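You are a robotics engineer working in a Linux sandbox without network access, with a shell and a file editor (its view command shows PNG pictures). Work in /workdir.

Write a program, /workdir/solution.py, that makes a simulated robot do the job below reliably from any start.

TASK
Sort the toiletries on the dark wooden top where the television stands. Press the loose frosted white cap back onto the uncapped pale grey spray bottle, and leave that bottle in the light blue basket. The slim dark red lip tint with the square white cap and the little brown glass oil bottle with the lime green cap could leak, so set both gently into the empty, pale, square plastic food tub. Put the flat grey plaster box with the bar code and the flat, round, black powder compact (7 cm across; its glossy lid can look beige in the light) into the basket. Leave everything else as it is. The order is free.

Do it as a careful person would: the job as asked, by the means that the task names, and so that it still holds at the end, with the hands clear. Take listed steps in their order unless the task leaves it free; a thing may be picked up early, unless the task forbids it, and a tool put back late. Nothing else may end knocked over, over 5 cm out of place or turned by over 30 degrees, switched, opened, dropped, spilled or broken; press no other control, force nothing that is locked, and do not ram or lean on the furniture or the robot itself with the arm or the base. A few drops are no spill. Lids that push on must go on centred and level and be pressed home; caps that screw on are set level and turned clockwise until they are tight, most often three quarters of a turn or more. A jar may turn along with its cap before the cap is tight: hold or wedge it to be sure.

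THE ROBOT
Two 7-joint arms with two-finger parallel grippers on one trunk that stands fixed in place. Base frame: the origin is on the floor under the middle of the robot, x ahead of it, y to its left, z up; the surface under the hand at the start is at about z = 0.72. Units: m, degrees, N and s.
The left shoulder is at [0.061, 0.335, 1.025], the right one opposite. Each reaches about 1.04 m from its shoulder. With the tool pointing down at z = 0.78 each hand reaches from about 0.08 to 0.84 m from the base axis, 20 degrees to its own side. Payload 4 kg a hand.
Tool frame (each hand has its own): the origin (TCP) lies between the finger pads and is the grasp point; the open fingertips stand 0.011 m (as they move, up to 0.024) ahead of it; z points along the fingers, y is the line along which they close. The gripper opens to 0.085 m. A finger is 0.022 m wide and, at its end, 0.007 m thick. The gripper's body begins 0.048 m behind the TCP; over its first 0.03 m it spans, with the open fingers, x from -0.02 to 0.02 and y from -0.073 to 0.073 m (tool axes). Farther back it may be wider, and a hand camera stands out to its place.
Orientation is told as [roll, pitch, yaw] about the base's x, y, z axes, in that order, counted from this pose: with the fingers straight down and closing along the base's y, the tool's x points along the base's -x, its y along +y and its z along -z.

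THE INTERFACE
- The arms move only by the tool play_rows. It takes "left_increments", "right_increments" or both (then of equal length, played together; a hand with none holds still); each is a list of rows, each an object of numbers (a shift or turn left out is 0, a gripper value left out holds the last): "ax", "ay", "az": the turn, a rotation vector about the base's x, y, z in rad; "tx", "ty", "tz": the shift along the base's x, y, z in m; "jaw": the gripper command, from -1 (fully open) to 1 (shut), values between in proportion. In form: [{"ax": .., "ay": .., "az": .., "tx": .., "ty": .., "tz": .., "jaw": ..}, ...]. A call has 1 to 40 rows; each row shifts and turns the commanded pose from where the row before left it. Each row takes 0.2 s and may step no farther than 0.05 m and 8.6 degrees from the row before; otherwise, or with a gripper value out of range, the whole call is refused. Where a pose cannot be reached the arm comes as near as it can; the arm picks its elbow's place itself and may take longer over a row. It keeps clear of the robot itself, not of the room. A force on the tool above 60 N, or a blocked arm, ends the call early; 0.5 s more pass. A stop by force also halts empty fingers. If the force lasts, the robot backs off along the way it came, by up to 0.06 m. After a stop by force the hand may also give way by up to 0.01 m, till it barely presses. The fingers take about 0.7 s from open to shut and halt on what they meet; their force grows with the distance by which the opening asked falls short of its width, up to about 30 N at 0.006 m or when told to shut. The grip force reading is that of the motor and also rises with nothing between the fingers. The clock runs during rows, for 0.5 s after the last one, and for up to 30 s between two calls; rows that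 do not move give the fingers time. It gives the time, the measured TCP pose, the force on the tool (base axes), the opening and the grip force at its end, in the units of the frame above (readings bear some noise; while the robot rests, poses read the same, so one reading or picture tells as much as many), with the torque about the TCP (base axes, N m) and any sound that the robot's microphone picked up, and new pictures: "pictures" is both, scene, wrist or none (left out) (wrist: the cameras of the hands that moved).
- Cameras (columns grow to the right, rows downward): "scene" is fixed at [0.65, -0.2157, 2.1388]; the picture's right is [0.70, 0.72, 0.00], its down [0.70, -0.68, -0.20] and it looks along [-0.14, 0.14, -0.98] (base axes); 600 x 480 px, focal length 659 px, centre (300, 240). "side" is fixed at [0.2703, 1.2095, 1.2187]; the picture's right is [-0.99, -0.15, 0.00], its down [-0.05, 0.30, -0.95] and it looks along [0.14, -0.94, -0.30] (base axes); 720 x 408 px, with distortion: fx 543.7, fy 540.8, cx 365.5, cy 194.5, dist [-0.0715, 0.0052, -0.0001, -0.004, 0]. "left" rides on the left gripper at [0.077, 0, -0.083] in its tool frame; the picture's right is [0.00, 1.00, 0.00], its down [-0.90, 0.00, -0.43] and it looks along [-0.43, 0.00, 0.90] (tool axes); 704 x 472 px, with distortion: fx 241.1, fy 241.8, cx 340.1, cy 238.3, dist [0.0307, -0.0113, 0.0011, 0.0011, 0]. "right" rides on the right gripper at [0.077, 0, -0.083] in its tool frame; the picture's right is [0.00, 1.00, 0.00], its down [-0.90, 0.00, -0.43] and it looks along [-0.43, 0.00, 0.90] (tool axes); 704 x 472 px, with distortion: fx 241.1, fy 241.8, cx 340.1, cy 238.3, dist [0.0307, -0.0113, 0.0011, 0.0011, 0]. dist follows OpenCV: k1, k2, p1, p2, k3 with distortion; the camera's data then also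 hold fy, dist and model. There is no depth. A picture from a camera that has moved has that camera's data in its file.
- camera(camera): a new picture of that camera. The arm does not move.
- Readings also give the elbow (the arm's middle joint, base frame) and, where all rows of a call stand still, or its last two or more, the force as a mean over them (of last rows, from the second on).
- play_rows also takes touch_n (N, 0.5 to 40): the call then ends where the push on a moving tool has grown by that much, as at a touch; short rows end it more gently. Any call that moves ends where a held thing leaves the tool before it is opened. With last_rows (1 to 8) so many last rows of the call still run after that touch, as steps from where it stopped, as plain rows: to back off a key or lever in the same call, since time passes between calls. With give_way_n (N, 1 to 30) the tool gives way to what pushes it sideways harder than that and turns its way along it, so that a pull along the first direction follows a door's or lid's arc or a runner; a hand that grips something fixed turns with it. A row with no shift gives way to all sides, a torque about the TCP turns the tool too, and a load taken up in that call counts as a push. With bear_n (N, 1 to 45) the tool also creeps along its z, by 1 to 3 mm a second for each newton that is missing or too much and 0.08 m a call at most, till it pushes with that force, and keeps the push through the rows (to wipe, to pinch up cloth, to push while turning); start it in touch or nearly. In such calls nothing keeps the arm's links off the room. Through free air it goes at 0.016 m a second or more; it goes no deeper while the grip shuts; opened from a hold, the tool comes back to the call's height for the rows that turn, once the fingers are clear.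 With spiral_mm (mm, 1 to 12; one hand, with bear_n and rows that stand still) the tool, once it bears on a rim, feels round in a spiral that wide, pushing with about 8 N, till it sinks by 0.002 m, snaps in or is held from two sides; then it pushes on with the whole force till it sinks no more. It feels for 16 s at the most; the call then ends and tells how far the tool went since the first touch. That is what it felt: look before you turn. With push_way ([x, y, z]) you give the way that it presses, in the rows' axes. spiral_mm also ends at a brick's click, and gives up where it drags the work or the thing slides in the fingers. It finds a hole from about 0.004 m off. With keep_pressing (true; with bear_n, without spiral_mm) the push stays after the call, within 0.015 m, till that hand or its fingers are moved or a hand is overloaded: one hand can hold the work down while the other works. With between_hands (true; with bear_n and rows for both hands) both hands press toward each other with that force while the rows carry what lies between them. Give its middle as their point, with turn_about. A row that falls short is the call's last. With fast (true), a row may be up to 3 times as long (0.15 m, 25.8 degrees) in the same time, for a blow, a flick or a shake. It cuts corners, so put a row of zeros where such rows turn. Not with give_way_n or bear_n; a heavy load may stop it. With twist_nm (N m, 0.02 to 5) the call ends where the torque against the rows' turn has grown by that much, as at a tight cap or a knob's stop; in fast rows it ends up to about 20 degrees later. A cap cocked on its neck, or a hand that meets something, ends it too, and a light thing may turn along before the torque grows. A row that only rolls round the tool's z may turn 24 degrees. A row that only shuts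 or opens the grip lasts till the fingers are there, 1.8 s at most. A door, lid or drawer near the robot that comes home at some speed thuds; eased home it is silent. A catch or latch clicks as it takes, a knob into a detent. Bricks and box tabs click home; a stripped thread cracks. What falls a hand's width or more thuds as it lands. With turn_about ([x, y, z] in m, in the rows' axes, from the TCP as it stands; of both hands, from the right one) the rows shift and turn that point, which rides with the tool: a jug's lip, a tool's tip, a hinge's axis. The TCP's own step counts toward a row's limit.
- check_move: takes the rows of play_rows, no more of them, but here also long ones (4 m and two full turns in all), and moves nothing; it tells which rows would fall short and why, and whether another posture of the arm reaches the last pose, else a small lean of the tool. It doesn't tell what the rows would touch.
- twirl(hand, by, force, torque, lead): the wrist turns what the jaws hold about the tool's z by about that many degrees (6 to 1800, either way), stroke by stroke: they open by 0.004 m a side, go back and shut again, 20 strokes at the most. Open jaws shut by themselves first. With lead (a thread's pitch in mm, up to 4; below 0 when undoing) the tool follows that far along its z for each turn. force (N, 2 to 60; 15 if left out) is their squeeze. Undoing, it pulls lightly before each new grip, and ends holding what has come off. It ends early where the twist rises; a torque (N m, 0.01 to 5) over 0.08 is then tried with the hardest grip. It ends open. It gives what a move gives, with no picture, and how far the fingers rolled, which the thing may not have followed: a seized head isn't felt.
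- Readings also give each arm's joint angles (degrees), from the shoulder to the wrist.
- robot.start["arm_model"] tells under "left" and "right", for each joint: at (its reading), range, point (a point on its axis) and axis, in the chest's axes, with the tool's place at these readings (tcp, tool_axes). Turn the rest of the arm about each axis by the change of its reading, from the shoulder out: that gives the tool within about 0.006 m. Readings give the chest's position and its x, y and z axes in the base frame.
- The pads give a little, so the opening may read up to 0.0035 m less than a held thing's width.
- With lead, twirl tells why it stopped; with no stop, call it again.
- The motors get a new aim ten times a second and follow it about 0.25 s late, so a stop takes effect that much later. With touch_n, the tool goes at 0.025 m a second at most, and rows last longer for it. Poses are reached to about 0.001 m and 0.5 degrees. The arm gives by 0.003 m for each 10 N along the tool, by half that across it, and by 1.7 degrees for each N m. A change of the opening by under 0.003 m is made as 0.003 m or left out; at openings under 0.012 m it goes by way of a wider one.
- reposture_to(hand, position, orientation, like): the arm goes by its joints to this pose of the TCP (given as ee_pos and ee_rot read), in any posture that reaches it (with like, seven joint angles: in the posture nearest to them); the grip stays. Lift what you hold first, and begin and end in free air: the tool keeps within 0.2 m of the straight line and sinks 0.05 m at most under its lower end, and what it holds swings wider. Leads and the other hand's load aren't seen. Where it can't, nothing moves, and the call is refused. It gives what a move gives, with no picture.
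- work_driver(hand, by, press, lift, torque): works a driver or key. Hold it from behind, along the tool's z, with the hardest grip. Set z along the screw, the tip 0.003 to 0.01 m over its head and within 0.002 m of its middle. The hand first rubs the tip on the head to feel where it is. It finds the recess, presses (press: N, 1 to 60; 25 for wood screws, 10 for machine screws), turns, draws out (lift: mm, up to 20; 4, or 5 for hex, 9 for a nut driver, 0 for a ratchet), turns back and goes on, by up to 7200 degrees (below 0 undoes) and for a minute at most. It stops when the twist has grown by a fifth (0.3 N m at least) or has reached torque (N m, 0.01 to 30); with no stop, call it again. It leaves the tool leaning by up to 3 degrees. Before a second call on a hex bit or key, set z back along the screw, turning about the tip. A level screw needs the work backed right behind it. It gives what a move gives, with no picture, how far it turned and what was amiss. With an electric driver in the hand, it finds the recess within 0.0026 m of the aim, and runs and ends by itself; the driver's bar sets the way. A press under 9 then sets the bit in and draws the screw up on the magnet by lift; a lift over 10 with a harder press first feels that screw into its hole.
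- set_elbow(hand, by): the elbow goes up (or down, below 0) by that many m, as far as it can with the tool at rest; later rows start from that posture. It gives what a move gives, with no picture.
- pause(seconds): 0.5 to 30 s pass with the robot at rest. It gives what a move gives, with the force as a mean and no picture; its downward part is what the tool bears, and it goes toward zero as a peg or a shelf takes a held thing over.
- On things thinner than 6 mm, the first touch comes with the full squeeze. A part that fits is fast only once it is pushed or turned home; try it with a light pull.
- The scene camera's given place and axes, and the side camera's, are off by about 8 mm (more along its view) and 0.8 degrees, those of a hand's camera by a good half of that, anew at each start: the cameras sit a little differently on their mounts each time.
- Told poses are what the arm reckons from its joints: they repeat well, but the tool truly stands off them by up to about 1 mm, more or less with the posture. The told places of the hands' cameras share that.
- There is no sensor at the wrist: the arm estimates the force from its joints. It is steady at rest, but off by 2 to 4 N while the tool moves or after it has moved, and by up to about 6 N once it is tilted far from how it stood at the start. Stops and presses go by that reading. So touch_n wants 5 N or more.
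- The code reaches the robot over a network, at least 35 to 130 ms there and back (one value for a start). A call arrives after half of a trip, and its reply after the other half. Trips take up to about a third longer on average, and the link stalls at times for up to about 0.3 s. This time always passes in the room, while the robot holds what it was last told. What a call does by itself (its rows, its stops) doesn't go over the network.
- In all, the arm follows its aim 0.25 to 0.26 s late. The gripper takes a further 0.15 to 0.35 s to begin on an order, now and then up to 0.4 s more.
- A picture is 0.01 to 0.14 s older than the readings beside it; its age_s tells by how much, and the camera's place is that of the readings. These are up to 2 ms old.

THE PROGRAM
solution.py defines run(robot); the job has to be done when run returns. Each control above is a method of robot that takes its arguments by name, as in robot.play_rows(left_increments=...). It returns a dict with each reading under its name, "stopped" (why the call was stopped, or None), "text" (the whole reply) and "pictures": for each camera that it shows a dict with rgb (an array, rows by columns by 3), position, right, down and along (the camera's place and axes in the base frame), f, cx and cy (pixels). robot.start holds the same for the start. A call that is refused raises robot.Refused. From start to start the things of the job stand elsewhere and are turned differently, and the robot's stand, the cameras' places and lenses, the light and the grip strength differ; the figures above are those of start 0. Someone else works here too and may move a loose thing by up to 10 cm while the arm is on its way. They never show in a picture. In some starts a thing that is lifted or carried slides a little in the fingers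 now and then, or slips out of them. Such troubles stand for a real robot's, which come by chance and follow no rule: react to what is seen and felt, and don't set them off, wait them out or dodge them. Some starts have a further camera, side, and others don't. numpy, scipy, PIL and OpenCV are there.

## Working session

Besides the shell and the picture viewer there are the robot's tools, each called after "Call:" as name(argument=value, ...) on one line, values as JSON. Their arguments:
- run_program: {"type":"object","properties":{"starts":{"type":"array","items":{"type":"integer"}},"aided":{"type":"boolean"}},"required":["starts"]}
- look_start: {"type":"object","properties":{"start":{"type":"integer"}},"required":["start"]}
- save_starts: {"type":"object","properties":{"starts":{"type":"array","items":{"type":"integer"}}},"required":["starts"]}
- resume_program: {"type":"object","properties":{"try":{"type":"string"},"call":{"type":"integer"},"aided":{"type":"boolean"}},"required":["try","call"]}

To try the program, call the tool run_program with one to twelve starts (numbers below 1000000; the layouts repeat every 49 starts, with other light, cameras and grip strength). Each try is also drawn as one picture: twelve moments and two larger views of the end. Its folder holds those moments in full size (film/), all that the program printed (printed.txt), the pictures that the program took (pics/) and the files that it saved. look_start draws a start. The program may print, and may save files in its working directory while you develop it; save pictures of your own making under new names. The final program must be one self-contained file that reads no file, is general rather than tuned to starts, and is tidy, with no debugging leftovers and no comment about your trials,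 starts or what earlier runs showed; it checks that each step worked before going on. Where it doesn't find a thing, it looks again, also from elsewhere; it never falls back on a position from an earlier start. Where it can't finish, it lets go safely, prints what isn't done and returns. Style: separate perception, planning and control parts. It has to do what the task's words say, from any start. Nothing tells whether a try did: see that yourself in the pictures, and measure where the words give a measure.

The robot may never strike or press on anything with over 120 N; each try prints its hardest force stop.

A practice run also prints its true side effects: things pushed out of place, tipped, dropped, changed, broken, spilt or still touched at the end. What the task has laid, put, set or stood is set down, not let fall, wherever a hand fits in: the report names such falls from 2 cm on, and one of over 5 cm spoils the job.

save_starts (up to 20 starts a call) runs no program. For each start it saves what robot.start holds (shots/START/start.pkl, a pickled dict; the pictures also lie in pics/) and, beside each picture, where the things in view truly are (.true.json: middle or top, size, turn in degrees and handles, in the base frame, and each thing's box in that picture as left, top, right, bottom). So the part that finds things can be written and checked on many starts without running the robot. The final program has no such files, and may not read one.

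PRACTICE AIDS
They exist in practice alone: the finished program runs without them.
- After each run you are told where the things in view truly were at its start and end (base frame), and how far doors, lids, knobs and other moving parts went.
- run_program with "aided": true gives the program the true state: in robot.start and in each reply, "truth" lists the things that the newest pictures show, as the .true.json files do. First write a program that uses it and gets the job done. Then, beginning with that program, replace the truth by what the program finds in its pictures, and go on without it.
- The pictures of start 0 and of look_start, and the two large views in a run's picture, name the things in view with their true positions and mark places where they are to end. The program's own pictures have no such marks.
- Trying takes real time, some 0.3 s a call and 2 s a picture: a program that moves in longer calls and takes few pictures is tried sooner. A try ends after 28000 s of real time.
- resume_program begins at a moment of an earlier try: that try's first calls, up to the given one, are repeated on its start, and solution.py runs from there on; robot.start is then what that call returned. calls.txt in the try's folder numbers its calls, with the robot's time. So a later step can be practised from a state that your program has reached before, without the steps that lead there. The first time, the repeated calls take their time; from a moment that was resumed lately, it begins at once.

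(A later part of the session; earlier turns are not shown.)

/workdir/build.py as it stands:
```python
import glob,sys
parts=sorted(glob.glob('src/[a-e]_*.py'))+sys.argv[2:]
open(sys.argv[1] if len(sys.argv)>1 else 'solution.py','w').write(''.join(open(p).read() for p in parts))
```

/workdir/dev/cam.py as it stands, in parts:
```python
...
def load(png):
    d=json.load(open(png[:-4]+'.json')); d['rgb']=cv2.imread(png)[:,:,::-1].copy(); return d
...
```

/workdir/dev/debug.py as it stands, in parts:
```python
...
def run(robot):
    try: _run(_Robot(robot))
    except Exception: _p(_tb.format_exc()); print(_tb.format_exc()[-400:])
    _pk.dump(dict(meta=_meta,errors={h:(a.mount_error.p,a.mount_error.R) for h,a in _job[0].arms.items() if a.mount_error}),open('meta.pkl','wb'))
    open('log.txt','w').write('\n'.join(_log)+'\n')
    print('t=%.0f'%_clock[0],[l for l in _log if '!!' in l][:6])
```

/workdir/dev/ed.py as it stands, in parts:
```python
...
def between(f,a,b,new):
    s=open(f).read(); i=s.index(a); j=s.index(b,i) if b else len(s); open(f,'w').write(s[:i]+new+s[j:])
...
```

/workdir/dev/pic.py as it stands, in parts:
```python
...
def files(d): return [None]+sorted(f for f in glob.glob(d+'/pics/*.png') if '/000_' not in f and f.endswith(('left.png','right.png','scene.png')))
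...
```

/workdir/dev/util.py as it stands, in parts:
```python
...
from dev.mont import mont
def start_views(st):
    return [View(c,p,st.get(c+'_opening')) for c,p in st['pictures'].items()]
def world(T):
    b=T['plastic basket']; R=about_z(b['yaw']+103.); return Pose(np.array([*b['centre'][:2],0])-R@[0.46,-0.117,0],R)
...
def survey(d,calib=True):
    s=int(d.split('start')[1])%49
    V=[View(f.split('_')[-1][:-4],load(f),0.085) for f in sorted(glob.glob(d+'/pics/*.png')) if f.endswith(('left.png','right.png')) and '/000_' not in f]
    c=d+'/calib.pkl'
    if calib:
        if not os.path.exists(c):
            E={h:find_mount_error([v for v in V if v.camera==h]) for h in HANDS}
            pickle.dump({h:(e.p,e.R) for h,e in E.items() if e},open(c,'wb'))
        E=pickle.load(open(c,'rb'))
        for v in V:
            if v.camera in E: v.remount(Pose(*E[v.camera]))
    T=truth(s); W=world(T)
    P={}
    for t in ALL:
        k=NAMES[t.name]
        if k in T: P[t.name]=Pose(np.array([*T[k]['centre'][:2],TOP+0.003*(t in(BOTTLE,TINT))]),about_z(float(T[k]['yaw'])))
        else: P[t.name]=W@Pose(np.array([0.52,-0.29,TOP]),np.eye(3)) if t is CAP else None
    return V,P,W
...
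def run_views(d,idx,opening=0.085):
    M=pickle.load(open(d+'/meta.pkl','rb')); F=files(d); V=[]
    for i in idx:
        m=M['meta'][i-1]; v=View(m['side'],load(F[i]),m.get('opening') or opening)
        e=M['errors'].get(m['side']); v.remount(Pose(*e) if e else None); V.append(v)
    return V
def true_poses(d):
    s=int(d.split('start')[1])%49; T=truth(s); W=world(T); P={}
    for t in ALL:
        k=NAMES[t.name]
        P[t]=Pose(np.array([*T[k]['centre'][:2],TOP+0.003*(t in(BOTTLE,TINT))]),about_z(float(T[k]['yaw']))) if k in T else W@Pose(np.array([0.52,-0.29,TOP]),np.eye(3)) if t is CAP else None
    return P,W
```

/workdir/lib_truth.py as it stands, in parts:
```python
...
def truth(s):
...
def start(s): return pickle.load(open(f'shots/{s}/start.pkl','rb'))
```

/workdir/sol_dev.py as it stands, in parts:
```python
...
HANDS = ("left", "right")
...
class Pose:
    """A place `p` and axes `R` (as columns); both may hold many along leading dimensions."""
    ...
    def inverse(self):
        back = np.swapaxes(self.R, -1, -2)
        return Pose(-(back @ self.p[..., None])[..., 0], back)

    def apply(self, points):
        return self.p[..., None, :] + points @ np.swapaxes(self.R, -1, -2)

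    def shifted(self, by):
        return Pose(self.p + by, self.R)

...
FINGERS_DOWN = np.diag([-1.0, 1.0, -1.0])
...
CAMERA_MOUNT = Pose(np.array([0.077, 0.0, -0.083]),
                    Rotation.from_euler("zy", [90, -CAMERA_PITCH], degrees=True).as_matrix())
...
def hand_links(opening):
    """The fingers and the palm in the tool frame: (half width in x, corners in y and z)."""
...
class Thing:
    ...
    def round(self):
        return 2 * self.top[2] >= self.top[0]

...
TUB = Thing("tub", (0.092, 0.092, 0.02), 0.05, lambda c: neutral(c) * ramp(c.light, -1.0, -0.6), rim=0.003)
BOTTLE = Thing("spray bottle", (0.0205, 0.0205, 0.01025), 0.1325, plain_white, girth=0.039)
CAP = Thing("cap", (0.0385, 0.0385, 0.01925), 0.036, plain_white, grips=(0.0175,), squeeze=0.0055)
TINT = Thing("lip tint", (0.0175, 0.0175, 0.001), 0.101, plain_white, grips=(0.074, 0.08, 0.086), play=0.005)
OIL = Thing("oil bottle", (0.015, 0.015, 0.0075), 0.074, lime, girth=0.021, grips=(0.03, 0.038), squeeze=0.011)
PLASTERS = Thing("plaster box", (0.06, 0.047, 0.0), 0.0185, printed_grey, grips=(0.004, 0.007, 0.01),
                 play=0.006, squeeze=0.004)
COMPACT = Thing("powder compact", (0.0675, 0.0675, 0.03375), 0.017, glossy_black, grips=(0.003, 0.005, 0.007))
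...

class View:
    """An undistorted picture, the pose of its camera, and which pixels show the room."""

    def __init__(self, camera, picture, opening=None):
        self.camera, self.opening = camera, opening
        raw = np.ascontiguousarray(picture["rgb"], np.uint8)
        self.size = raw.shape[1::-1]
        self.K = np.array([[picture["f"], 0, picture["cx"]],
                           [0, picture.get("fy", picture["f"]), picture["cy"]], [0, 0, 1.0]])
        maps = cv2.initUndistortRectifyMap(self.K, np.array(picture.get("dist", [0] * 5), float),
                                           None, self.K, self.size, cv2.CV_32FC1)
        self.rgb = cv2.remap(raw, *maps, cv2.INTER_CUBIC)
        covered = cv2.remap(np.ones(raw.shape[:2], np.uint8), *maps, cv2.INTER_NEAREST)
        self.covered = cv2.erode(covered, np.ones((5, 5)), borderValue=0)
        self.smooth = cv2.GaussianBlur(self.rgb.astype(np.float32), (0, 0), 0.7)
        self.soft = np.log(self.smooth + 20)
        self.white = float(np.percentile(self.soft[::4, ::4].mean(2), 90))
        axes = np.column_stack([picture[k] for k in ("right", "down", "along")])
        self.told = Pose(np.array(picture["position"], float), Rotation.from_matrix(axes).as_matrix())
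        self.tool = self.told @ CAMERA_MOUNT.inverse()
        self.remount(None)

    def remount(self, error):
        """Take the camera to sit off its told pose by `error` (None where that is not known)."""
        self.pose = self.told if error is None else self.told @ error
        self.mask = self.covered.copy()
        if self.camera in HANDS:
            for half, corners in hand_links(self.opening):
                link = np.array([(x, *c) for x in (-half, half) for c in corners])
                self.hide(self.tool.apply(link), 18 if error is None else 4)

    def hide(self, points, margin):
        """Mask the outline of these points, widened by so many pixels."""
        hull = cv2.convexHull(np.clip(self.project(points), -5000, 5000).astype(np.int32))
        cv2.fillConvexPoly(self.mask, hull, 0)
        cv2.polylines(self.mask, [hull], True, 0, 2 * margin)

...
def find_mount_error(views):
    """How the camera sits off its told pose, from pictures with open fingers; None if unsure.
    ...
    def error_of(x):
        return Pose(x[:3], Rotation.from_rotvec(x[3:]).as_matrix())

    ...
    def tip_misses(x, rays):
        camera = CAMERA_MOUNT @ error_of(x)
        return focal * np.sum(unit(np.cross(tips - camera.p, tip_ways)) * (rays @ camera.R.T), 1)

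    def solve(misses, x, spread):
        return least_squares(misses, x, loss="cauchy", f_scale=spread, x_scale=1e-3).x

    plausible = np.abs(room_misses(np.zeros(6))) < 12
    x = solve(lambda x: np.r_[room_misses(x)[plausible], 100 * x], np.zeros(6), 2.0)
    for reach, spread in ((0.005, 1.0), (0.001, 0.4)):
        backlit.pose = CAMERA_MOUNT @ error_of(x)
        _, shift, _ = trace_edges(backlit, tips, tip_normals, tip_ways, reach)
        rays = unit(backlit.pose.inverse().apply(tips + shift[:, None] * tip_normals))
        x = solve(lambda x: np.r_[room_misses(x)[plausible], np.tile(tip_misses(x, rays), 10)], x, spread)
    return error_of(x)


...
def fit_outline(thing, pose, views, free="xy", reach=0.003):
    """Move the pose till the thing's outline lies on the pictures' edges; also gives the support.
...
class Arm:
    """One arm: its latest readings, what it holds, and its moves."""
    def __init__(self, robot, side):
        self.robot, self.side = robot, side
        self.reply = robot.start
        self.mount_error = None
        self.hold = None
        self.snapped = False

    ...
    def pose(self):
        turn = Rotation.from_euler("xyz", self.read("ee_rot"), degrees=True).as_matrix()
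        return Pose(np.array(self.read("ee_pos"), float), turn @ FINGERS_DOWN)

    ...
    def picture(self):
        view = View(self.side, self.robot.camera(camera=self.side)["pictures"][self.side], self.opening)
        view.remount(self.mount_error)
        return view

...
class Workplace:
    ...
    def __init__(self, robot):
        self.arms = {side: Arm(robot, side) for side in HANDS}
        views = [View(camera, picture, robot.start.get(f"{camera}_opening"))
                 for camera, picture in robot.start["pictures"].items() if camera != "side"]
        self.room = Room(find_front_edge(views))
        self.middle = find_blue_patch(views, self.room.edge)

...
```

```bash
cd /workdir && cat dev/cal_test.py dev/det_test.py dev/cam.py lib_truth.py; cat runs/016_start1/log.txt | head -80; ls runs/016_start1 shots | head -80
```

```text
from dev.util import *
import sol_dev
sol_dev.FINGER_MODEL=tuple(map(float,sys.argv[1:4]))
rows=[]
for d in sorted(glob.glob('runs/013_*')):
    if os.path.exists(d+'/calib.pkl'): os.remove(d+'/calib.pkl')
    V,P,W=survey(d)
    for h,ths in (('left',(TUB,OIL,COMPACT,TINT)),('right',(PLASTERS,CAP,BOTTLE,TINT))):
        vs=[v for v in V if v.camera==h]; e=[]
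        for th in ths:
            q,sup=fit_outline(th,P[th.name],vs,'xyz'); e.append((q.p-P[th.name].p)@W.R*1000)
        rows.append(e); print(d[9:],h[0],*[np.round(x,1) for x in e])
rows=np.array(rows); print(np.round(rows[0::2].mean(0),1).tolist(),np.round(rows[1::2].mean(0),1).tolist()); print(np.round(rows[0::2].std(0),1).tolist(),np.round(rows[1::2].std(0),1).tolist())
from dev.util import *
for d in sys.argv[1:]:
    if '013' in d: V=survey(d)[0]
    else:
        M=pickle.load(open(d+'/meta.pkl','rb'))['meta']; n=1
        while n<len(M) and M[n]['call']-M[n-1]['call']<9 and n<17: n+=1
        V=run_views(d,range(1,min(n,16 if d.endswith('t4') else 99)+1))
    P,W=true_poses(d); e=find_front_edge(V); m=find_blue_patch(V,e); room=Room(e)
    g=room.strip(m,0.7,0.38,0.0015); wall=find_wall(V,room.strip(m,0.7,0.38,0.003))
    within=np.arange(g.shape[0])[:,None]<2*np.resize(wall.repeat(2),g.shape[1])-8
    out=[]
    for th in ALL[1:]:
        S=sightings(th,V,g,TOP+FLOOR/2,within)
        if P[th] is None: P[th]=S[0].pose
        t=[s for s in S if level_distance(s.pose.p,P[th].p)<0.006]; f=[s for s in S if level_distance(s.pose.p,P[th].p)>=0.006]
        out.append('%s %s/%s'%(th.name[:4],'%.2f(%+.1f)'%(t[0].score,1000*(t[0].pose.p[2]-P[th].p[2])) if t else '----','%.2f'%f[0].score if f else '-'))
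    print(d[5:],len(V),'  '.join(out))
import json,cv2,numpy as np
def load(png):
    d=json.load(open(png[:-4]+'.json')); d['rgb']=cv2.imread(png)[:,:,::-1].copy(); return d
def project(d,P):
    P=np.asarray(P,float); Q=(P-d['position'])@np.array([d['right'],d['down'],d['along']]).T
    x,y=Q[...,0]/Q[...,2],Q[...,1]/Q[...,2]
    k1,k2,p1,p2,k3=d.get('dist',[0]*5); r=x*x+y*y; s=1+r*(k1+r*(k2+r*k3))
    return np.stack([d['f']*(x*s+2*p1*x*y+p2*(r+2*x*x))+d['cx'],d.get('fy',d['f'])*(y*s+p1*(r+2*y*y)+2*p2*x*y)+d['cy']],-1)
def plane(d,o,u,v,n,res):
    a=(np.arange(n)-n/2)*res
    P=np.array(o)+a[None,:,None]*np.array(u)+a[:,None,None]*np.array(v)
    m=project(d,P).astype(np.float32)
    return cv2.remap(d['rgb'][:,:,::-1].copy(),m[...,0],m[...,1],cv2.INTER_CUBIC)
import json,glob,pickle,os
def truth(s):
    T={}
    for f in sorted(glob.glob(f'shots/{s}/pics/*.true.json')):
        for t in json.load(open(f))['things']:
            k=t['name']
            if k=='baby shoe':
                k='shoe%.3f'%t['centre'][1]
            T[k]=t
    return T
def start(s): return pickle.load(open(f'shots/{s}/start.pkl','rb'))
 75.8 search basket err [-0.4, 0.0, 0.0] tilt 0
 75.8 search tub err [0.3, -1.8, 0.0] tilt 0
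 75.8 search spray bottle err [-0.2, -0.2, 0.0] tilt None
 75.8 search cap err [-0.9, 0.1, 0.0] tilt 0
 75.8 search lip tint err [-1.1, -0.2, 0.0] tilt 0
 75.8 search oil bottle err [-0.5, -2.1, 2.0] tilt 0
 75.8 search plaster box err [-0.7, -0.6, 0.3] tilt 0
 75.8 search powder compact err [-0.2, -2.2, 0.5] tilt 0
101.0 confirm#18 cap True 1.00 1.00 err [-0.5, -0.9, 0.0] tilt 0
104.8   lower 0.7875 False r [0.5192, -0.2915, 0.7874] h-70 l0 q[-13, 38, -63] F[-0.6, 2.1, 0.2] o0.0540/0
104.8 confirm#19 cap True 1.00 1.00 err [-0.4, -1.3, 0.0] tilt 0
107.1   lower 0.7600 False r [0.5188, -0.2912, 0.76] h-70 l0 q[-14, 34, -62] F[-0.6, -1.2, -1.4] o0.0540/0
107.1 confirm#20 cap True 1.00 1.00 err [-0.6, -1.2, 0.0] tilt 0
109.2   grip r [0.5188, -0.2909, 0.7602] h-70 l0 q[-14, 34, -62] F[-0.6, -1.2, -1.3] o0.0367/13
109.2 confirm#21 cap True 1.00 1.00 err [-0.3, -0.8, 0.0] tilt 0
109.2   tool frame [0.5, 1.4, 40.2] [0.2, -0.0, 40.0]
112.9   in hand#22 err [0.2, -0.4, 0.3] tilt 0
112.9 confirm#22 spray bottle True 0.97 1.00 err [0.2, -1.2, 0.0] tilt None
118.7   lower 0.8790 False r [0.4803, -0.2001, 0.8787] h-60 l0 q[-8, 49, -69] F[-0.2, -0.8, -0.2] o0.0389/21
122.5   lower 0.8610 True r [0.4805, -0.1997, 0.8669] h-60 l0 q[-8, 48, -69] F[-0.5, 0.6, 0.0] o0.0389/22
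136.7   lower 0.8790 True r [0.4799, -0.2, 0.8864] h20 l0 q[4, 50, -1] F[0.9, -0.2, 0.6] o0.0000/13
141.7    X#111 play_rows heard: snap
141.7   press True r [0.4802, -0.1996, 0.8845] h20 l1 q[4, 49, -1] F[-1.3, -0.6, 19.2] o0.0000/12
153.1 confirm#25 oil bottle True 1.00 1.00 err [-1.1, 0.4, 2.0] tilt 0
156.9   lower 0.8287 False l [0.5584, 0.1223, 0.8281] h99 l-10 q[4, 44, -122] F[0.5, 1.3, 1.2] o0.0372/0
156.9 confirm#26 oil bottle True 0.98 1.00 err [-1.4, 0.1, 2.0] tilt 0
160.3   lower 0.7819 False l [0.5583, 0.1226, 0.7827] h99 l-10 q[4, 38, -121] F[1.7, -0.3, 1.5] o0.0372/0
160.3 confirm#27 oil bottle True 0.74 1.00 err [-1.3, 0.0, 2.0] tilt 0
161.9   grip l [0.5584, 0.1226, 0.7831] h99 l-10 q[4, 38, -121] F[1.7, -0.5, 1.9] o0.0204/21
161.9 confirm#28 oil bottle True 0.70 1.00 err [-1.5, -0.0, 2.0] tilt 0
161.9   tool frame [8.5, -0.2, 62.6] [8.3, 0.0, 62.2]
165.8   in hand#29 err [0.6, 0.0, 2.2] tilt 0
165.8 confirm#29 tub True 1.00 0.38 err [0.8, -0.7, 0.0] tilt 0
170.8   lower 0.7977 False l [0.5554, 0.4464, 0.7976] h60 l-10 q[17, 58, -57] F[0.6, 0.6, 3.6] o0.0204/21
173.3   lower 0.7507 True l [0.5553, 0.4467, 0.7861] h60 l-10 q[17, 56, -57] F[0.8, 2.5, 1.0] o0.0204/21
176.1 PUT oil bottle ([0.554, 0.445, 0.758], -130.0, 0) released [0.554 0.445 0.723] in basket [568.5, 35.3]
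184.3 confirm#33 lip tint True 1.00 1.00 err [0.1, -3.7, 0.0] tilt 0
188.1   lower 0.8594 False l [0.4352, -0.0355, 0.859] h-65 l0 q[12, 56, 12] F[-0.4, -0.3, 2.6] o0.0268/0
188.1 confirm#34 lip tint True 0.90 0.92 err [0.1, -3.1, 0.0] tilt 0
190.6   lower 0.8270 False l [0.4346, -0.036, 0.827] h-65 l0 q[13, 51, 12] F[-0.5, 2.4, 1.3] o0.0268/0
190.6 confirm#35 lip tint True 0.76 0.63 err [-0.0, -2.6, 0.0] tilt 0
192.2   grip l [0.4348, -0.036, 0.8274] h-65 l0 q[13, 51, 12] F[-0.5, 2.3, 1.6] o0.0180/16
192.2 confirm#36 lip tint True 0.92 0.00 err [-0.0, -2.7, 0.0] tilt 0
192.2   tool frame [-4.5, 0.3, 104.4] [-4.5, 0.0, 104.0]
198.9   in hand#37 err [1.7, -3.4, 0.6] tilt 0
198.9 confirm#37 tub True 1.00 0.42 err [0.5, -3.2, 0.0] tilt 0
203.6   lower 0.8390 False l [0.5659, 0.4015, 0.839] h-60 l0 q[9, 51, 61] F[-0.5, 1.2, 1.2] o0.0180/16
206.2   lower 0.7920 True l [0.5657, 0.402, 0.8274] h-60 l0 q[9, 49, 61] F[-2.5, 1.5, 1.4] o0.0180/16
208.5 PUT lip tint ([0.562, 0.409, 0.803], -59.0, 0) released [0.563 0.406 0.723] in basket [533.2, 17.5]
215.0 confirm#41 powder compact True 0.82 1.00 err [-1.0, -1.6, 0.5] tilt 0
218.9   lower 0.7605 False l [0.5752, 0.2399, 0.7596] h59 l16 q[-13, 35, -67] F[-2.0, 1.1, 1.1] o0.0835/0
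218.9 confirm#42 powder compact True 0.89 1.00 err [-0.7, -1.6, 0.5] tilt 0
220.8   lower 0.7400 False l [0.5751, 0.2402, 0.7402] h59 l16 q[-13, 32, -67] F[-0.5, 2.7, 1.5] o0.0835/0
220.8 confirm#43 powder compact True 0.92 1.00 err [-0.3, -1.6, 0.5] tilt 0
223.0   grip l [0.575, 0.2401, 0.7404] h59 l16 q[-13, 33, -67] F[-0.7, 2.7, 1.8] o0.0679/22
223.0 confirm#44 powder compact True 0.82 1.00 err [-1.1, -1.7, -0.5] tilt 0
223.0   tool frame [-4.1, 0.2, 20.0] [-3.7, 0.0, 19.9]
227.3   in hand#45 err [-0.8, -0.5, 0.3] tilt 0
227.3 confirm#45 basket True 0.92 1.00 err [0.1, -1.1, 0.0] tilt 0
230.2   lower 0.8512 False l [0.5006, -0.0786, 0.851] h9 l16 q[-1, 47, -57] F[-0.6, -0.4, 1.5] o0.0679/21
235.0   lower 0.8042 True l [0.4999, -0.0788, 0.8172] h9 l16 q[-1, 43, -58] F[-1.7, -0.3, 3.6] o0.0679/21
237.6 PUT powder compact ([0.511, -0.076, 0.798], -95.0, 27) released [ 0.502 -0.078  0.797] in basket [48.2, -31.6]
247.2 confirm#49 plaster box True 0.99 1.00 err [0.5, 0.8, 0.3] tilt 0
251.9   lower 0.7659 False r [0.424, -0.4089, 0.7656] h50 l-20 q[22, 43, 31] F[-0.5, 1.3, 0.0] o0.0720/0
251.9 confirm#50 plaster box True 0.97 1.00 err [0.4, 0.7, 0.3] tilt 0
253.8   lower 0.7456 False r [0.4238, -0.4083, 0.7453] h50 l-20 q[23, 41, 30] F[-0.9, 0.3, -0.8] o0.0720/0
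253.8 confirm#51 plaster box True 0.96 1.00 err [0.3, 0.4, 0.3] tilt 0
255.2   grip r [0.4243, -0.4086, 0.7461] h50 l-20 q[23, 41, 31] F[-0.6, 0.0, -0.6] o0.0592/10
255.2 confirm#52 plaster box True 0.93 1.00 err [0.3, 0.4, 0.3] tilt 0
255.2   tool frame [6.3, -0.1, 25.5] [6.1, 0.0, 24.7]
260.2   in hand#53 err [0.6, -0.2, 0.9] tilt 0
260.2 confirm#53 basket True 0.77 1.00 err [-2.6, 0.5, 0.0] tilt 0
263.3   lower 0.8528 False r [0.503, -0.1015, 0.8525] h150 l-20 q[48, 48, 74] F[-0.6, 1.2, -0.7] o0.0592/9
267.7   lower 0.8058 True r [0.5039, -0.1021, 0.8272] h149 l-20 q[51, 44, 71] F[0.4, -0.1, 2.8] o0.0592/10
270.3 PUT plaster box ([0.513, -0.115, 0.805], 76.0, 30) released [ 0.506 -0.103  0.802] in basket [23.9, -44.6]
runs/016_start1:
calls.txt
film
film.png
log.txt
meta.pkl
pics
printed.txt
solution.py

shots:
0
1
10
11
12
13
14
15
16
17
18
19
2
20
21
22
23
24
25
26
27
28
29
3
30
31
32
33
34
35
36
37
38
39
4
40
41
42
43
44
45
46
47
48
5
6
7
8
9
```

```bash
cd /workdir && cat > /tmp/e1.py <<'EOF'
from dev.ed import *
sub(B,'''class View:
    """An undistorted picture, the pose of its camera, and which pixels show the room."""

    def __init__(self, camera, picture, opening=None):
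        self.camera, self.opening = camera, opening
''','''def camera_pose(picture):
    axes = np.column_stack([picture[k] for k in ("right", "down", "along")])
    return Pose(np.array(picture["position"], float), Rotation.from_matrix(axes).as_matrix())


class View:
    """An undistorted picture, the pose of its camera, and which pixels show the room.

    For a hand's camera, `mount` is its told pose in the tool frame and `opening` that of the fingers.
    """

    def __init__(self, camera, picture, mount=None, opening=None):
        self.camera, self.mount, self.opening = camera, mount, opening
''')
sub(B,'''        axes = np.column_stack([picture[k] for k in ("right", "down", "along")])
        self.told = Pose(np.array(picture["position"], float), Rotation.from_matrix(axes).as_matrix())
        self.tool = self.told @ CAMERA_MOUNT.inverse()
''','''        self.told = camera_pose(picture)
''')
sub(B,'''        if self.camera in HANDS:
            for half, corners in hand_links(self.opening):
                link = np.array([(x, *c) for x in (-half, half) for c in corners])
                self.hide(self.tool.apply(link), 18 if error is None else 4)
''','''        if self.mount is not None:
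            tool = self.told @ self.mount.inverse()
            for half, corners in hand_links(self.opening):
                link = np.array([(x, *c) for x in (-half, half) for c in corners])
                self.hide(tool.apply(link), 18 if error is None else 4)
''')
sub(B,'camera = CAMERA_MOUNT @ error_of(x)','camera = backlit.mount @ error_of(x)')
sub(B,'backlit.pose = CAMERA_MOUNT @ error_of(x)','backlit.pose = backlit.mount @ error_of(x)')
sub(D,'''        self.reply = robot.start
        self.mount_error = None
''','''        self.reply = robot.start
        self.mount = self.pose.inverse() @ camera_pose(robot.start["pictures"][side])
        self.mount_error = None
''')
sub(D,'''        view = View(self.side, self.robot.camera(camera=self.side)["pictures"][self.side], self.opening)
''','''        view = View(self.side, self.robot.camera(camera=self.side)["pictures"][self.side], self.mount, self.opening)
''')
sub(J,'''        views = [View(camera, picture, robot.start.get(f"{camera}_opening"))
                 for camera, picture in robot.start["pictures"].items() if camera != "side"]
''','''        pictures = robot.start["pictures"]
        views = [View(side, pictures[side], arm.mount, arm.opening) for side, arm in self.arms.items()]
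        views.append(View("scene", pictures["scene"]))
''')
U='dev/util.py'
sub(U,'''def start_views(st):
    return [View(c,p,st.get(c+'_opening')) for c,p in st['pictures'].items()]
''','''class _R:
    def __init__(s,st): s.start=st
def mounts(d):
    s=int(d.split('start')[1])
    if os.path.exists(d+'/meta.pkl'):
        M=pickle.load(open(d+'/meta.pkl','rb'))
        if 'mounts' in M: return {h:Pose(*m) for h,m in M['mounts'].items()}
    return {h:Arm(_R(start(s)),h).mount for h in HANDS}
''')
sub(U,"V=[View(f.split('_')[-1][:-4],load(f),0.085) for","MT=mounts(d); V=[View(f.split('_')[-1][:-4],load(f),MT[f.split('_')[-1][:-4]],0.085) for")
sub(U,"F=files(d); V=[]","F=files(d); V=[]; MT=mounts(d)")
sub(U,"v=View(m['side'],load(F[i]),m.get","v=View(m['side'],load(F[i]),MT[m['side']],m.get")
sub('dev/debug.py',"_pk.dump(dict(meta=_meta,","_pk.dump(dict(meta=_meta,mounts={h:(a.mount.p,a.mount.R) for h,a in _job[0].arms.items()},")
EOF
python /tmp/e1.py 2>&1 || PYTHONPATH=. python /tmp/e1.py; python build.py sol_dev.py && cat > dev/tmp.py <<'EOF'
from dev.util import *
for s in (0,1,4,12,14,35,41):
    for h,m in mounts('x_start%d'%s).items():
        e=CAMERA_MOUNT.inverse()@m
        print(s,h,np.round(m.p*1000,1),np.round(Rotation.from_matrix(e.R).as_rotvec(degrees=True),2))
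EOF
python -m dev.tmp; time python -m dev.cal_test 0.011 0.0426 0.0085
```

```text
0 left [ 75.8  -0.4 -82.6] [-0.06  0.16  0.06]
0 right [ 77.6  -0.7 -83. ] [-0.03  0.14  0.11]
1 left [ 76.6  -1.3 -82.3] [ 0.1  -0.05  0.05]
1 right [ 77.9   0.2 -82.8] [ 0.12 -0.01  0.07]
4 left [ 74.8   0.1 -82.2] [ 0.01 -0.02  0.11]
4 right [ 76.9  -1.6 -82.8] [ 0.01 -0.03  0.05]
12 left [ 76.7  -1.4 -82.2] [0.05 0.01 0.09]
12 right [ 78.    0.3 -83. ] [ 0.03 -0.    0.1 ]
14 left [ 77.6  -1.7 -82.2] [-0.08 -0.03  0.01]
14 right [ 77.8   0.7 -83. ] [-0.02  0.    0.04]
35 left [ 75.2  -0.8 -82. ] [ 0.02 -0.05 -0.05]
35 right [ 77.5  -0.9 -82.8] [ 0.08 -0.11 -0.08]
41 left [ 78.1  -0.2 -82.5] [0.09 0.19 0.01]
41 right [ 76.5   0.7 -82.7] [ 0.03  0.15 -0.06]
start1 l [ 1.1 -2.7  1.4] [ 0.2 -2.5  0.7] [-0.2 -2.6  1.9] [-0.2 -2.5  0.3]
start1 r [-0.8 -0.6  1.8] [-1.3  0.   0.3] [-0.6  0.1  0.5] [-1.2  0.4  1.6]
start12 l [ 0.8 -2.1  1.1] [ 1.  -2.7  0.6] [ 0.6 -2.6  1. ] [ 0.6 -3.   0.4]
start12 r [-1.5  0.7 -0. ] [-2.  -0.3 -1.1] [-1.7 -0.6 -1.1] [-0.7 -0.3 -0.7]
start14 l [ 2.2 -2.1  2.2] [ 2.  -2.3  1.5] [ 1.3 -2.2  3.1] [ 0.9 -2.7  0.7]
start14 r [-0.8  0.3 -0.3] [-0.9 -0.1 -1.3] [-0.8 -0.3 -1.2] [-1.6  0.3 -0.8]
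start35 l [3.6 0.5 0.7] [ 4.  -0.7  0.7] [ 3.5 -0.4  1.1] [ 3.6 -1.   1.3]
start35 r [-0.4 -2.1  0.4] [-0.8 -2.8 -0.3] [-0.2 -2.9 -0.2] [-0.1 -2.3 -0.6]
start4 l [2.9 0.9 1.5] [3.1 0.9 0.7] [2.4 0.9 1.9] [2.9 0.7 1.6]
start4 r [ 0.7 -0.8 -0.9] [ 0.6 -0.7 -1.6] [ 1.3 -1.4 -1.2] [ 0.3 -0.6 -0.3]
start41 l [-2.5 -1.   0.9] [-2.4 -0.1  0.6] [-2.8 -0.5  0.8] [-1.7 -0.5  0.7]
start41 r [ 0.3  1.3 -0.1] [-0.5  1.7 -1.2] [-0.6  0.9 -1.4] [-0.   1.5 -1. ]
[[1.4, -1.1, 1.3], [1.3, -1.2, 0.8], [0.8, -1.3, 1.6], [1.0, -1.5, 0.8]] [[-0.4, -0.2, 0.1], [-0.8, -0.4, -0.9], [-0.4, -0.7, -0.8], [-0.6, -0.2, -0.3]]
[[2.0, 1.4, 0.5], [2.1, 1.4, 0.3], [2.0, 1.3, 0.8], [1.8, 1.3, 0.5]] [[0.7, 1.1, 0.8], [0.8, 1.3, 0.7], [0.9, 1.2, 0.7], [0.7, 1.2, 0.9]]
real	0m16.587s
user	0m22.001s
sys	0m2.372s
```

```bash
cd /workdir && cat > dev/tmp.py <<'EOF'
from dev.util import *
for s in (1,4):
    d=f'runs/016_start{s}'; M=pickle.load(open(d+'/meta.pkl','rb'))['meta']; F=files(d)
    print(s,{h:np.round(1000*(m.p-CAMERA_MOUNT.p),1) for h,m in mounts(d).items()})
    for i,m in enumerate(M):
        if i%3: continue
        tool=Pose(np.array(m['ee_pos']),Rotation.from_euler('xyz',m['ee_rot'],degrees=True).as_matrix()@FINGERS_DOWN)
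        c=camera_pose(json.load(open(F[i+1][:-4]+'.json'))); mm=tool.inverse()@c
        print(i+1,m['side'][0],np.round(tool.p,2),round(tool.yaw),'tool frame',np.round(1000*(mm.p-CAMERA_MOUNT.p),1),'base frame',np.round(1000*(c.p-(tool@CAMERA_MOUNT).p),1),np.round(Rotation.from_matrix(CAMERA_MOUNT.R.T@mm.R).as_rotvec(degrees=True),2))
EOF
python -m dev.tmp
```

```text
1 {'left': array([-0.4, -1.3,  0.7]), 'right': array([0.9, 0.2, 0.2])}
1 l [0.37 0.02 0.92] 0 tool frame [-0.5  1.8  0.7] base frame [-0.2 -1.8 -0.9] [-0.08 -0.03  0.18]
4 l [0.49 0.24 0.92] -60 tool frame [0.9 0.2 1.3] base frame [ 0.5 -1.3 -0.9] [-0.09  0.09  0.09]
7 l [0.39 0.44 0.93] -60 tool frame [1.2 0.3 1.1] base frame [ 0.5 -1.4 -0.8] [-0.04  0.13 -0.03]
10 r [ 0.4  -0.21  0.93] 80 tool frame [ 0.1 -1.   0.1] base frame [-1.   0.3 -0.1] [ 0.03 -0.06  0.05]
13 r [ 0.48 -0.37  0.92] 50 tool frame [-0.7 -0.6 -0.2] base frame [-0.9 -0.2 -0.1] [-0.02 -0.11  0.11]
16 r [ 0.38 -0.54  0.92] 40 tool frame [-1.4 -0.3 -0.4] base frame [-1.3 -0.7 -0.1] [-0.13 -0.17  0.09]
19 r [ 0.52 -0.29  0.79] -70 tool frame [-0.4  1.2  0. ] base frame [-1.3  0.   0. ] [-0.01 -0.01  0.08]
22 r [ 0.45 -0.14  0.92] -60 tool frame [-0.5  0.8  0.5] base frame [-0.9  0.  -0.5] [-0.18  0.04  0.1 ]
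25 l [0.56 0.12 0.87] 100 tool frame [-0.9  0.4  1.1] base frame [ 0.5 -1.  -0.9] [ 0.12 -0.09 -0.14]
28 l [0.56 0.12 0.78] 100 tool frame [-1.9  0.1  1.1] base frame [ 0.5 -2.  -0.7] [ 0.12 -0.08 -0.03]
31 l [0.56 0.45 0.85] 60 tool frame [-0.9  1.1  1.1] base frame [ 0.4 -1.5 -0.9] [-0.02 -0.1  -0.02]
34 l [ 0.44 -0.04  0.86] -66 tool frame [1.4 0.5 1. ] base frame [ 0.1 -1.5 -1. ] [-0.03 -0.    0.1 ]
37 l [0.57 0.4  0.9 ] -60 tool frame [1.6 0.7 1. ] base frame [ 0.2 -1.7 -1. ] [-0.09  0.04  0.12]
40 r [ 0.33 -0.65  1.02] -50 tool frame [-1.   0.  -0.3] base frame [-0.7  0.7  0.3] [0.03 0.12 0.07]
43 l [0.58 0.24 0.74] 60 tool frame [-1.4  1.2  0.3] base frame [ 0.4 -1.7 -0.6] [-0.04 -0.14  0.07]
46 l [ 0.5  -0.08  0.87] 10 tool frame [-0.   1.7  0.7] base frame [ 0.5 -1.7 -0.7] [-0.04 -0.03  0.07]
49 r [ 0.42 -0.41  0.81] 50 tool frame [-0.6 -0.7  0.1] base frame [-0.9  0.   0.1] [-0.06 -0.13  0.01]
52 r [ 0.42 -0.41  0.75] 50 tool frame [-0.7 -0.9  0.3] base frame [-1.2 -0.  -0.1] [ 0.02 -0.1  -0.03]
55 l [0.29 0.14 1.02] -40 tool frame [2.  1.1 1.2] base frame [ 0.8 -2.1 -1.2] [-0.15  0.06 -0.03]
4 {'left': array([-2.2,  0.1,  0.8]), 'right': array([-0.1, -1.6,  0.2])}
1 l [0.54 0.11 0.93] -80 tool frame [-0.4 -2.1  1.3] base frame [ 2.1  0.2 -1.4] [-0.03  0.03  0.07]
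4 l [0.75 0.14 0.92] -61 tool frame [ 0.1 -1.5  1.7] base frame [ 1.8  0.  -1.4] [ 0.03 -0.04  0.04]
7 l [0.83 0.31 0.92] -40 tool frame [ 0.2 -1.1  1.5] base frame [ 1.6  0.2 -1. ] [0.03 0.01 0.04]
10 r [ 0.52 -0.07  0.93] -30 tool frame [0.4 0.9 0.4] base frame [-0.  -1.  -0.3] [ 0.06 -0.01  0.01]
13 r [ 0.33 -0.12  0.92] -50 tool frame [0.8 0.9 0.5] base frame [-0.1 -1.2 -0.1] [-0.02 -0.03  0.07]
16 r [ 0.31 -0.29  0.93] -100 tool frame [ 1.  -0.4  0.5] base frame [ 0.2 -1.1 -0.3] [ 0.   -0.05  0.11]
19 l [ 0.48 -0.19  0.76] -110 tool frame [-0.9 -1.6  0.9] base frame [ 1.8  0.3 -0.9] [ 0.01 -0.08  0.01]
22 l [0.47 0.26 1.02] -10 tool frame [2.2 0.6 1.2] base frame [ 2.1 -0.9 -1.2] [ 0.   -0.27  0.18]
25 l [0.8  0.08 0.83] -60 tool frame [ 0.6 -1.7  1.3] base frame [ 2.  -0.1 -0.9] [ 0.04 -0.06  0.05]
28 l [0.82 0.2  0.86] -10 tool frame [ 1.  -0.3  1.6] base frame [ 1.5  0.  -1. ] [0.02 0.02 0.  ]
31 r [ 0.34 -0.1   1.02] 40 tool frame [-1.3  0.6 -0.2] base frame [-0.6 -1.3  0.2] [ 0.06 -0.03  0.01]
34 l [0.6  0.05 0.83] 70 tool frame [-0.   1.9  0.8] base frame [ 1.9 -0.3 -0.8] [0.02 0.04 0.1 ]
37 l [0.85 0.22 0.88] 10 tool frame [1.6 0.  1.5] base frame [ 2.1  0.3 -0.7] [0.04 0.02 0.09]
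40 l [0.69 0.14 0.8 ] 10 tool frame [1.6 0.3 1.1] base frame [ 1.8 -0.  -0.9] [ 0.03 -0.05  0.05]
43 l [0.69 0.14 0.74] 10 tool frame [1.7 0.1 1.3] base frame [ 1.8  0.3 -1.1] [-0.   -0.06  0.08]
46 l [ 0.62 -0.02  0.87] -30 tool frame [ 1.8 -1.   1.1] base frame [ 2.2 -0.1 -0.8] [ 0.05 -0.04  0.01]
49 l [ 0.33 -0.2   0.77] 5 tool frame [1.7 0.1 1.2] base frame [ 1.8  0.1 -1. ] [0.02 0.01 0.02]
52 l [ 0.6  -0.05  0.88] -70 tool frame [ 0.5 -1.7  1.1] base frame [ 1.8 -0.1 -1. ] [-0.05 -0.1   0.01]
55 r [ 0.11 -0.03  1.03] 80 tool frame [-1.7  1.6  0.1] base frame [ 1.3 -1.9 -0.1] [ 0.05 -0.14  0.14]
```

```bash
cd /workdir && cat > /tmp/e1.py <<'EOF'
from dev.ed import *
sub(B,'''def camera_pose(picture):
    axes = np.column_stack([picture[k] for k in ("right", "down", "along")])
    return Pose(np.array(picture["position"], float), Rotation.from_matrix(axes).as_matrix())


class View:
    """An undistorted picture, the pose of its camera, and which pixels show the room.

    For a hand's camera, `mount` is its told pose in the tool frame and `opening` that of the fingers.
    """

    def __init__(self, camera, picture, mount=None, opening=None):
        self.camera, self.mount, self.opening = camera, mount, opening
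''','''class View:
    """An undistorted picture, the pose of its camera, and which pixels show the room.

    A hand's camera is placed by the pose of its tool, so that the two agree with each other.
    """

    def __init__(self, camera, picture, tool=None, opening=None):
        self.camera, self.tool, self.opening = camera, tool, opening
''')
sub(B,'''        self.told = camera_pose(picture)
''','''        axes = np.column_stack([picture[k] for k in ("right", "down", "along")])
        self.told = Pose(np.array(picture["position"], float), Rotation.from_matrix(axes).as_matrix())
        if tool is not None:
            self.told = tool @ CAMERA_MOUNT
''')
sub(B,'''        if self.mount is not None:
            tool = self.told @ self.mount.inverse()
''','''        if self.tool is not None:
''')
sub(B,'self.hide(tool.apply(link)','self.hide(self.tool.apply(link)')
sub(B,'camera = backlit.mount @ error_of(x)','camera = CAMERA_MOUNT @ error_of(x)')
sub(B,'backlit.pose = backlit.mount @ error_of(x)','backlit.pose = CAMERA_MOUNT @ error_of(x)')
sub(D,'''        self.mount = self.pose.inverse() @ camera_pose(robot.start["pictures"][side])
''','')
sub(D,'self.mount, self.opening)','self.pose, self.opening)')
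sub(J,'arm.mount, arm.opening','arm.pose, arm.opening')
U='dev/util.py'
between(U,'class _R:','def world(T)','''def tool_of(m): return Pose(np.array(m['ee_pos']),Rotation.from_euler('xyz',m['ee_rot'],degrees=True).as_matrix()@FINGERS_DOWN)
def cam_of(d):
    return Pose(np.array(d['position']),Rotation.from_matrix(np.column_stack([d[k] for k in ("right","down","along")])).as_matrix())
''')
sub(U,"MT=mounts(d); V=[View(f.split('_')[-1][:-4],load(f),MT[f.split('_')[-1][:-4]],0.085) for","V=[View(f.split('_')[-1][:-4],load(f),cam_of(load(f))@CAMERA_MOUNT.inverse(),0.085) for")
sub(U,"; MT=mounts(d)","")
sub(U,"MT[m['side']],m.get","tool_of(m),m.get")
sub('dev/debug.py',"mounts={h:(a.mount.p,a.mount.R) for h,a in _job[0].arms.items()},","")
EOF
PYTHONPATH=. python /tmp/e1.py; python build.py sol_dev.py && cat > dev/cal_test.py <<'EOF'
from dev.util import *
import sol_dev
_ls=sol_dev.least_squares; last=[None]
def ls(*a,**k):
    last[0]=_ls(*a,**k); return last[0]
sol_dev.least_squares=ls
def survey_count(M):
    n=1
    while n<len(M) and M[n]['call']-M[n-1]['call']<12 and n<17 and M[n]['opening']>0.084: n+=1
    return n
if __name__=='__main__':
  for mode in sys.argv[1].split(','):
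    rows=[]; res=[]
    for d in sorted(glob.glob(sys.argv[2])):
        M=pickle.load(open(d+'/meta.pkl','rb'))['meta']; F=files(d); P,W=true_poses(d); n=survey_count(M)
        for h,ths in (('left',(TUB,OIL,COMPACT,TINT)),('right',(PLASTERS,CAP,BOTTLE,TINT))):
            idx=[i for i in range(n) if M[i]['side']==h and M[i]['ee_pos'][2]>0.88]
            pics=[load(F[i+1]) for i in idx]; T=[tool_of(M[i]) for i in idx]; C=[cam_of(p)@CAMERA_MOUNT.inverse() for p in pics]
            if not idx: continue
            delta=np.mean([t.p-c.p for t,c in zip(T,C)],0)
            tools={'cam':C,'tool':T,'mix':[Pose(t.p,c.R) for t,c in zip(T,C)],'delta':[c.shifted(delta) for c in C]}[mode]
            vs=[View(h,p,t,0.085) for p,t in zip(pics,tools)]
            err=find_mount_error(vs); r=np.median(np.abs(last[0].fun[:-560])); res.append(r)
            for v in vs: v.remount(err)
            e=[]
            for th in ths:
                q,sup=fit_outline(th,P[th],vs,'xyz'); e.append((q.p-P[th].p)@W.R*1000)
            rows.append(e)
            if len(sys.argv)>3: print(d[9:],h[0],len(vs),'%.3f'%r,*[np.round(x,1) for x in e])
    rows=np.array(rows); print(mode,'resid',np.round(res,3),'mean',np.round(rows.mean((0,1)),2),'rms',np.round(np.sqrt((rows**2).mean((0,1))),2))
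EOF
time python -m dev.cal_test cam,tool,mix,delta 'runs/016_*'
```

```text
cam resid [0.34  0.181 0.22  0.212 0.238 0.22  0.254 0.193] mean [-0.15 -0.16  0.58] rms [1.32 1.19 0.93]
tool resid [0.336 0.186 0.23  0.183 0.204 0.223 0.244 0.178] mean [0.01 0.11 1.1 ] rms [0.61 0.6  1.57]
mix resid [0.35  0.206 0.25  0.21  0.21  0.204 0.235 0.18 ] mean [-0.01  0.14  1.24] rms [0.74 0.56 1.51]
delta resid [0.34  0.181 0.22  0.212 0.238 0.22  0.254 0.193] mean [0.08 0.14 1.1 ] rms [0.79 0.55 1.37]
real	0m32.888s
user	0m49.803s
sys	0m1.176s
```

```bash
cd /workdir && sed -i 's/^if __name__==.__main__.:/if __name__=="__main__":\n  if os.environ.get("FM"): sol_dev.FINGER_MODEL=eval(os.environ["FM"])/' dev/cal_test.py && (FM='(0.011,0.0426,0.0095)' python -m dev.cal_test tool 'runs/016_*' v & FM='(0.011,0.0426,0.0105)' python -m dev.cal_test tool 'runs/016_*'; wait; FM='(0.011,0.0424,0.009)' python -m dev.cal_test tool 'runs/016_*' & FM='(0.011,0.0426,0.0085)' python -m dev.cal_test tool 'runs/016_*' v; wait)
```

```text
start1 l 7 0.329 [ 0.2 -1.2  0.1] [ 0.  -0.7  0.3] [ 0.5 -0.7 -0.2] [-0.   0.1  1.5]
start1 r 10 0.205 [ 1.  -0.4  1.3] [ 0.4 -0.1 -0.5] [ 1.1 -0.1 -0.2] [0.8 0.1 1.1]
start14 l 8 0.228 [0.4 0.1 1. ] [0.2 0.2 0.6] [-0.3 -0.1  1.6] [-0.2  0.4  0.4]
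start14 r 8 0.189 [0.4 0.4 0.1] [ 0.5  0.4 -0.9] [ 1.1  0.1 -0.2] [ 0.   1.  -0.2]
start4 l 8 0.217 [ 0.7 -0.4  0.7] [ 0.7 -0.3  0.6] [0.4 0.1 1.5] [ 0.3 -0.4  0.7]
start4 r 8 0.216 [0.2 0.2 0.4] [-0.   0.6 -0.4] [0.6 0.1 0.1] [-0.4  0.6  0.7]
start41 l 9 0.225 [-0.9 -0.1  0.2] [-0.9  0.7  0.1] [-1.  -1.3  2.4] [-0.6  0.2  0.1]
start41 r 8 0.190 [1.2 0.3 0.1] [ 0.5  1.  -0.7] [ 0.5 -0.1 -0.3] [ 1.1  0.5 -0. ]
tool resid [0.329 0.205 0.228 0.189 0.217 0.216 0.225 0.19 ] mean [0.27 0.03 0.38] rms [0.64 0.53 0.81]
tool resid [0.34  0.226 0.225 0.198 0.238 0.219 0.212 0.195] mean [ 0.49  0.05 -0.66] rms [0.75 0.51 0.99]
tool resid [0.333 0.194 0.238 0.18  0.211 0.215 0.243 0.18 ] mean [0.05 0.09 0.13] rms [0.61 0.57 1.12]
start1 l 7 0.336 [ 0.1 -1.2  1.2] [-0.2 -0.6  1.4] [ 0.3 -0.6  0.9] [-0.1  0.1  2.4]
start1 r 10 0.186 [ 0.9 -0.5  2.2] [ 0.4 -0.1  0.5] [ 0.9 -0.1  0.7] [0.6 0.1 2. ]
start14 l 8 0.230 [0.1 0.  2. ] [-0.1  0.3  1.8] [-0.4  0.   2.5] [-0.4  0.5  1.4]
start14 r 8 0.183 [0.3 0.4 1.1] [0.3 0.4 0.1] [0.8 0.1 0.8] [-0.3  1.   0.7]
start4 l 8 0.204 [ 0.4 -0.4  1.7] [ 0.3 -0.2  1.7] [0.1 0.2 2.4] [ 0.1 -0.2  1.7]
start4 r 8 0.223 [0.1 0.3 1.2] [-0.2  0.6  0.6] [0.4 0.1 1. ] [-0.7  0.6  1.4]
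start41 l 9 0.244 [-1.4 -0.4  1.3] [-1.2  0.8  1.1] [-1.4 -1.3  3.5] [-0.8  0.3  1. ]
start41 r 8 0.178 [ 1.1  0.6 -0.6] [ 0.1  1.4 -1.6] [-0.1  0.5 -1.5] [ 0.3  1.  -1.4]
tool resid [0.336 0.186 0.23  0.183 0.204 0.223 0.244 0.178] mean [0.01 0.11 1.1 ] rms [0.61 0.6  1.57]
```

```bash
cd /workdir && grep -n "CHECK\|!!" runs/016_start41/log.txt runs/015_*/log.txt runs/014*/log.txt | cut -c1-330; python - <<'EOF'
import sys; sys.path.insert(0,'.')
from dev.util import *
import collections
seen=collections.OrderedDict()
for s in range(49):
    T=truth(s); W=world(T).inverse()
    seen.setdefault((round(W.p[0],2),round(W.p[1],2),round(W.yaw)),[]).append(s)
for k,v in seen.items(): print('robot in W',k,v)
a=start(0)['arm_model']['right']; print(a if not isinstance(a,dict) else {k:(v if k!='joints' else '') for k,v in a.items()})
EOF
```

```text
runs/016_start41/log.txt:54:216.3    CHECK left hand would fall short: row 11 (row 11: the arm would meet the other arm; short by 0.02 m and 4.0 degrees; another posture of the arm reaches the last pose)
runs/016_start41/log.txt:55:216.3 !! OutOfReach the left arm cannot follow the path
runs/015_start4/log.txt:35:115.3 !! Trouble the right arm was stopped: stopped in row 7 (right hand): the force on the tool passed its limit at 73 N (the readings are from after the stop); the commanded pose is now the measured one
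runs/015_start4/log.txt:82:165.6 !! Trouble no way to take and place the lip tint
runs/014_start0/log.txt:1: 71.3    CHECK right hand would fall short: row 3 (row 3: joint 1 at its end (1 is at the shoulder); short by 0.018 m and 2.0 degrees; another posture of the arm reaches the last pose)
runs/014_start0/log.txt:2: 71.3 !! OutOfReach the right arm cannot follow the path
runs/014_start0/log.txt:79:251.1 !! Trouble the basket keeps moving
robot in W (np.float64(-0.0), np.float64(-0.0), 0) [0, 1]
robot in W (np.float64(0.05), np.float64(-0.55), 45) [2, 5, 6, 8, 17, 18, 25, 33, 39, 41, 44]
robot in W (np.float64(0.05), np.float64(-0.6), 45) [3, 15, 29, 36, 37, 40]
robot in W (np.float64(0.05), np.float64(-0.5), 45) [4, 7, 14, 19, 21, 23, 30, 32, 42, 43]
robot in W (np.float64(0.1), np.float64(-0.5), 45) [9, 16, 22]
robot in W (np.float64(0.1), np.float64(-0.55), 45) [10, 13, 24, 26]
robot in W (np.float64(-0.0), np.float64(-0.6), 0) [11, 27]
robot in W (np.float64(-0.0), np.float64(-0.55), 0) [12]
robot in W (np.float64(-0.0), np.float64(-0.6), 45) [20, 31, 34]
robot in W (np.float64(-0.0), np.float64(-0.55), 45) [28, 38, 48]
robot in W (np.float64(-0.2), np.float64(-0.0), 0) [35]
robot in W (np.float64(-0.0), np.float64(-0.5), 45) [45, 47]
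robot in W (np.float64(-0.1), np.float64(-0.0), 0) [46]
{'at': [-26.3, 32.14, -65.93, 82.52, 29.29, 83.87, 140.73], 'range': [[-175.0, 175.0], [-126.0, 126.0], [-175.0, 175.0], [2.0, 145.0], [-175.0, 175.0], [-117.0, 117.0], [-175.0, 175.0]], 'point': [[0.06, -0.33, -0.1284], [0.0576, -0.3348, 0.0], [0.1551, -0.3901, 0.1781], [0.2522, -0.4352, 0.3594], [0.4095, -0.2996, 0.3406], [0.4909, -0.2328, 0.3295], [0.4912, -0.2325, 0.1621]], 'axis': [[0.0, 0.0, 1.0], [0.4431, 0.8965, 0.0], [-0.4769, 0.2357, -0.8467], [-0.5124, 0.7082, 0.4858], [-0.7702, -0.6292, 0.1048], [-0.6327, 0.7744, -0.0009], [-0.0021, -0.0005, 1.0]], 'slides': [False, False, False, False, False, False, False], 'tcp': [0.4915, -0.2325, 0.02], 'tool_axes': [[-1.0, 0.0003, -0.0021], [0.0003, 1.0, 0.0005], [0.0021, 0.0005, -1.0]]}
```

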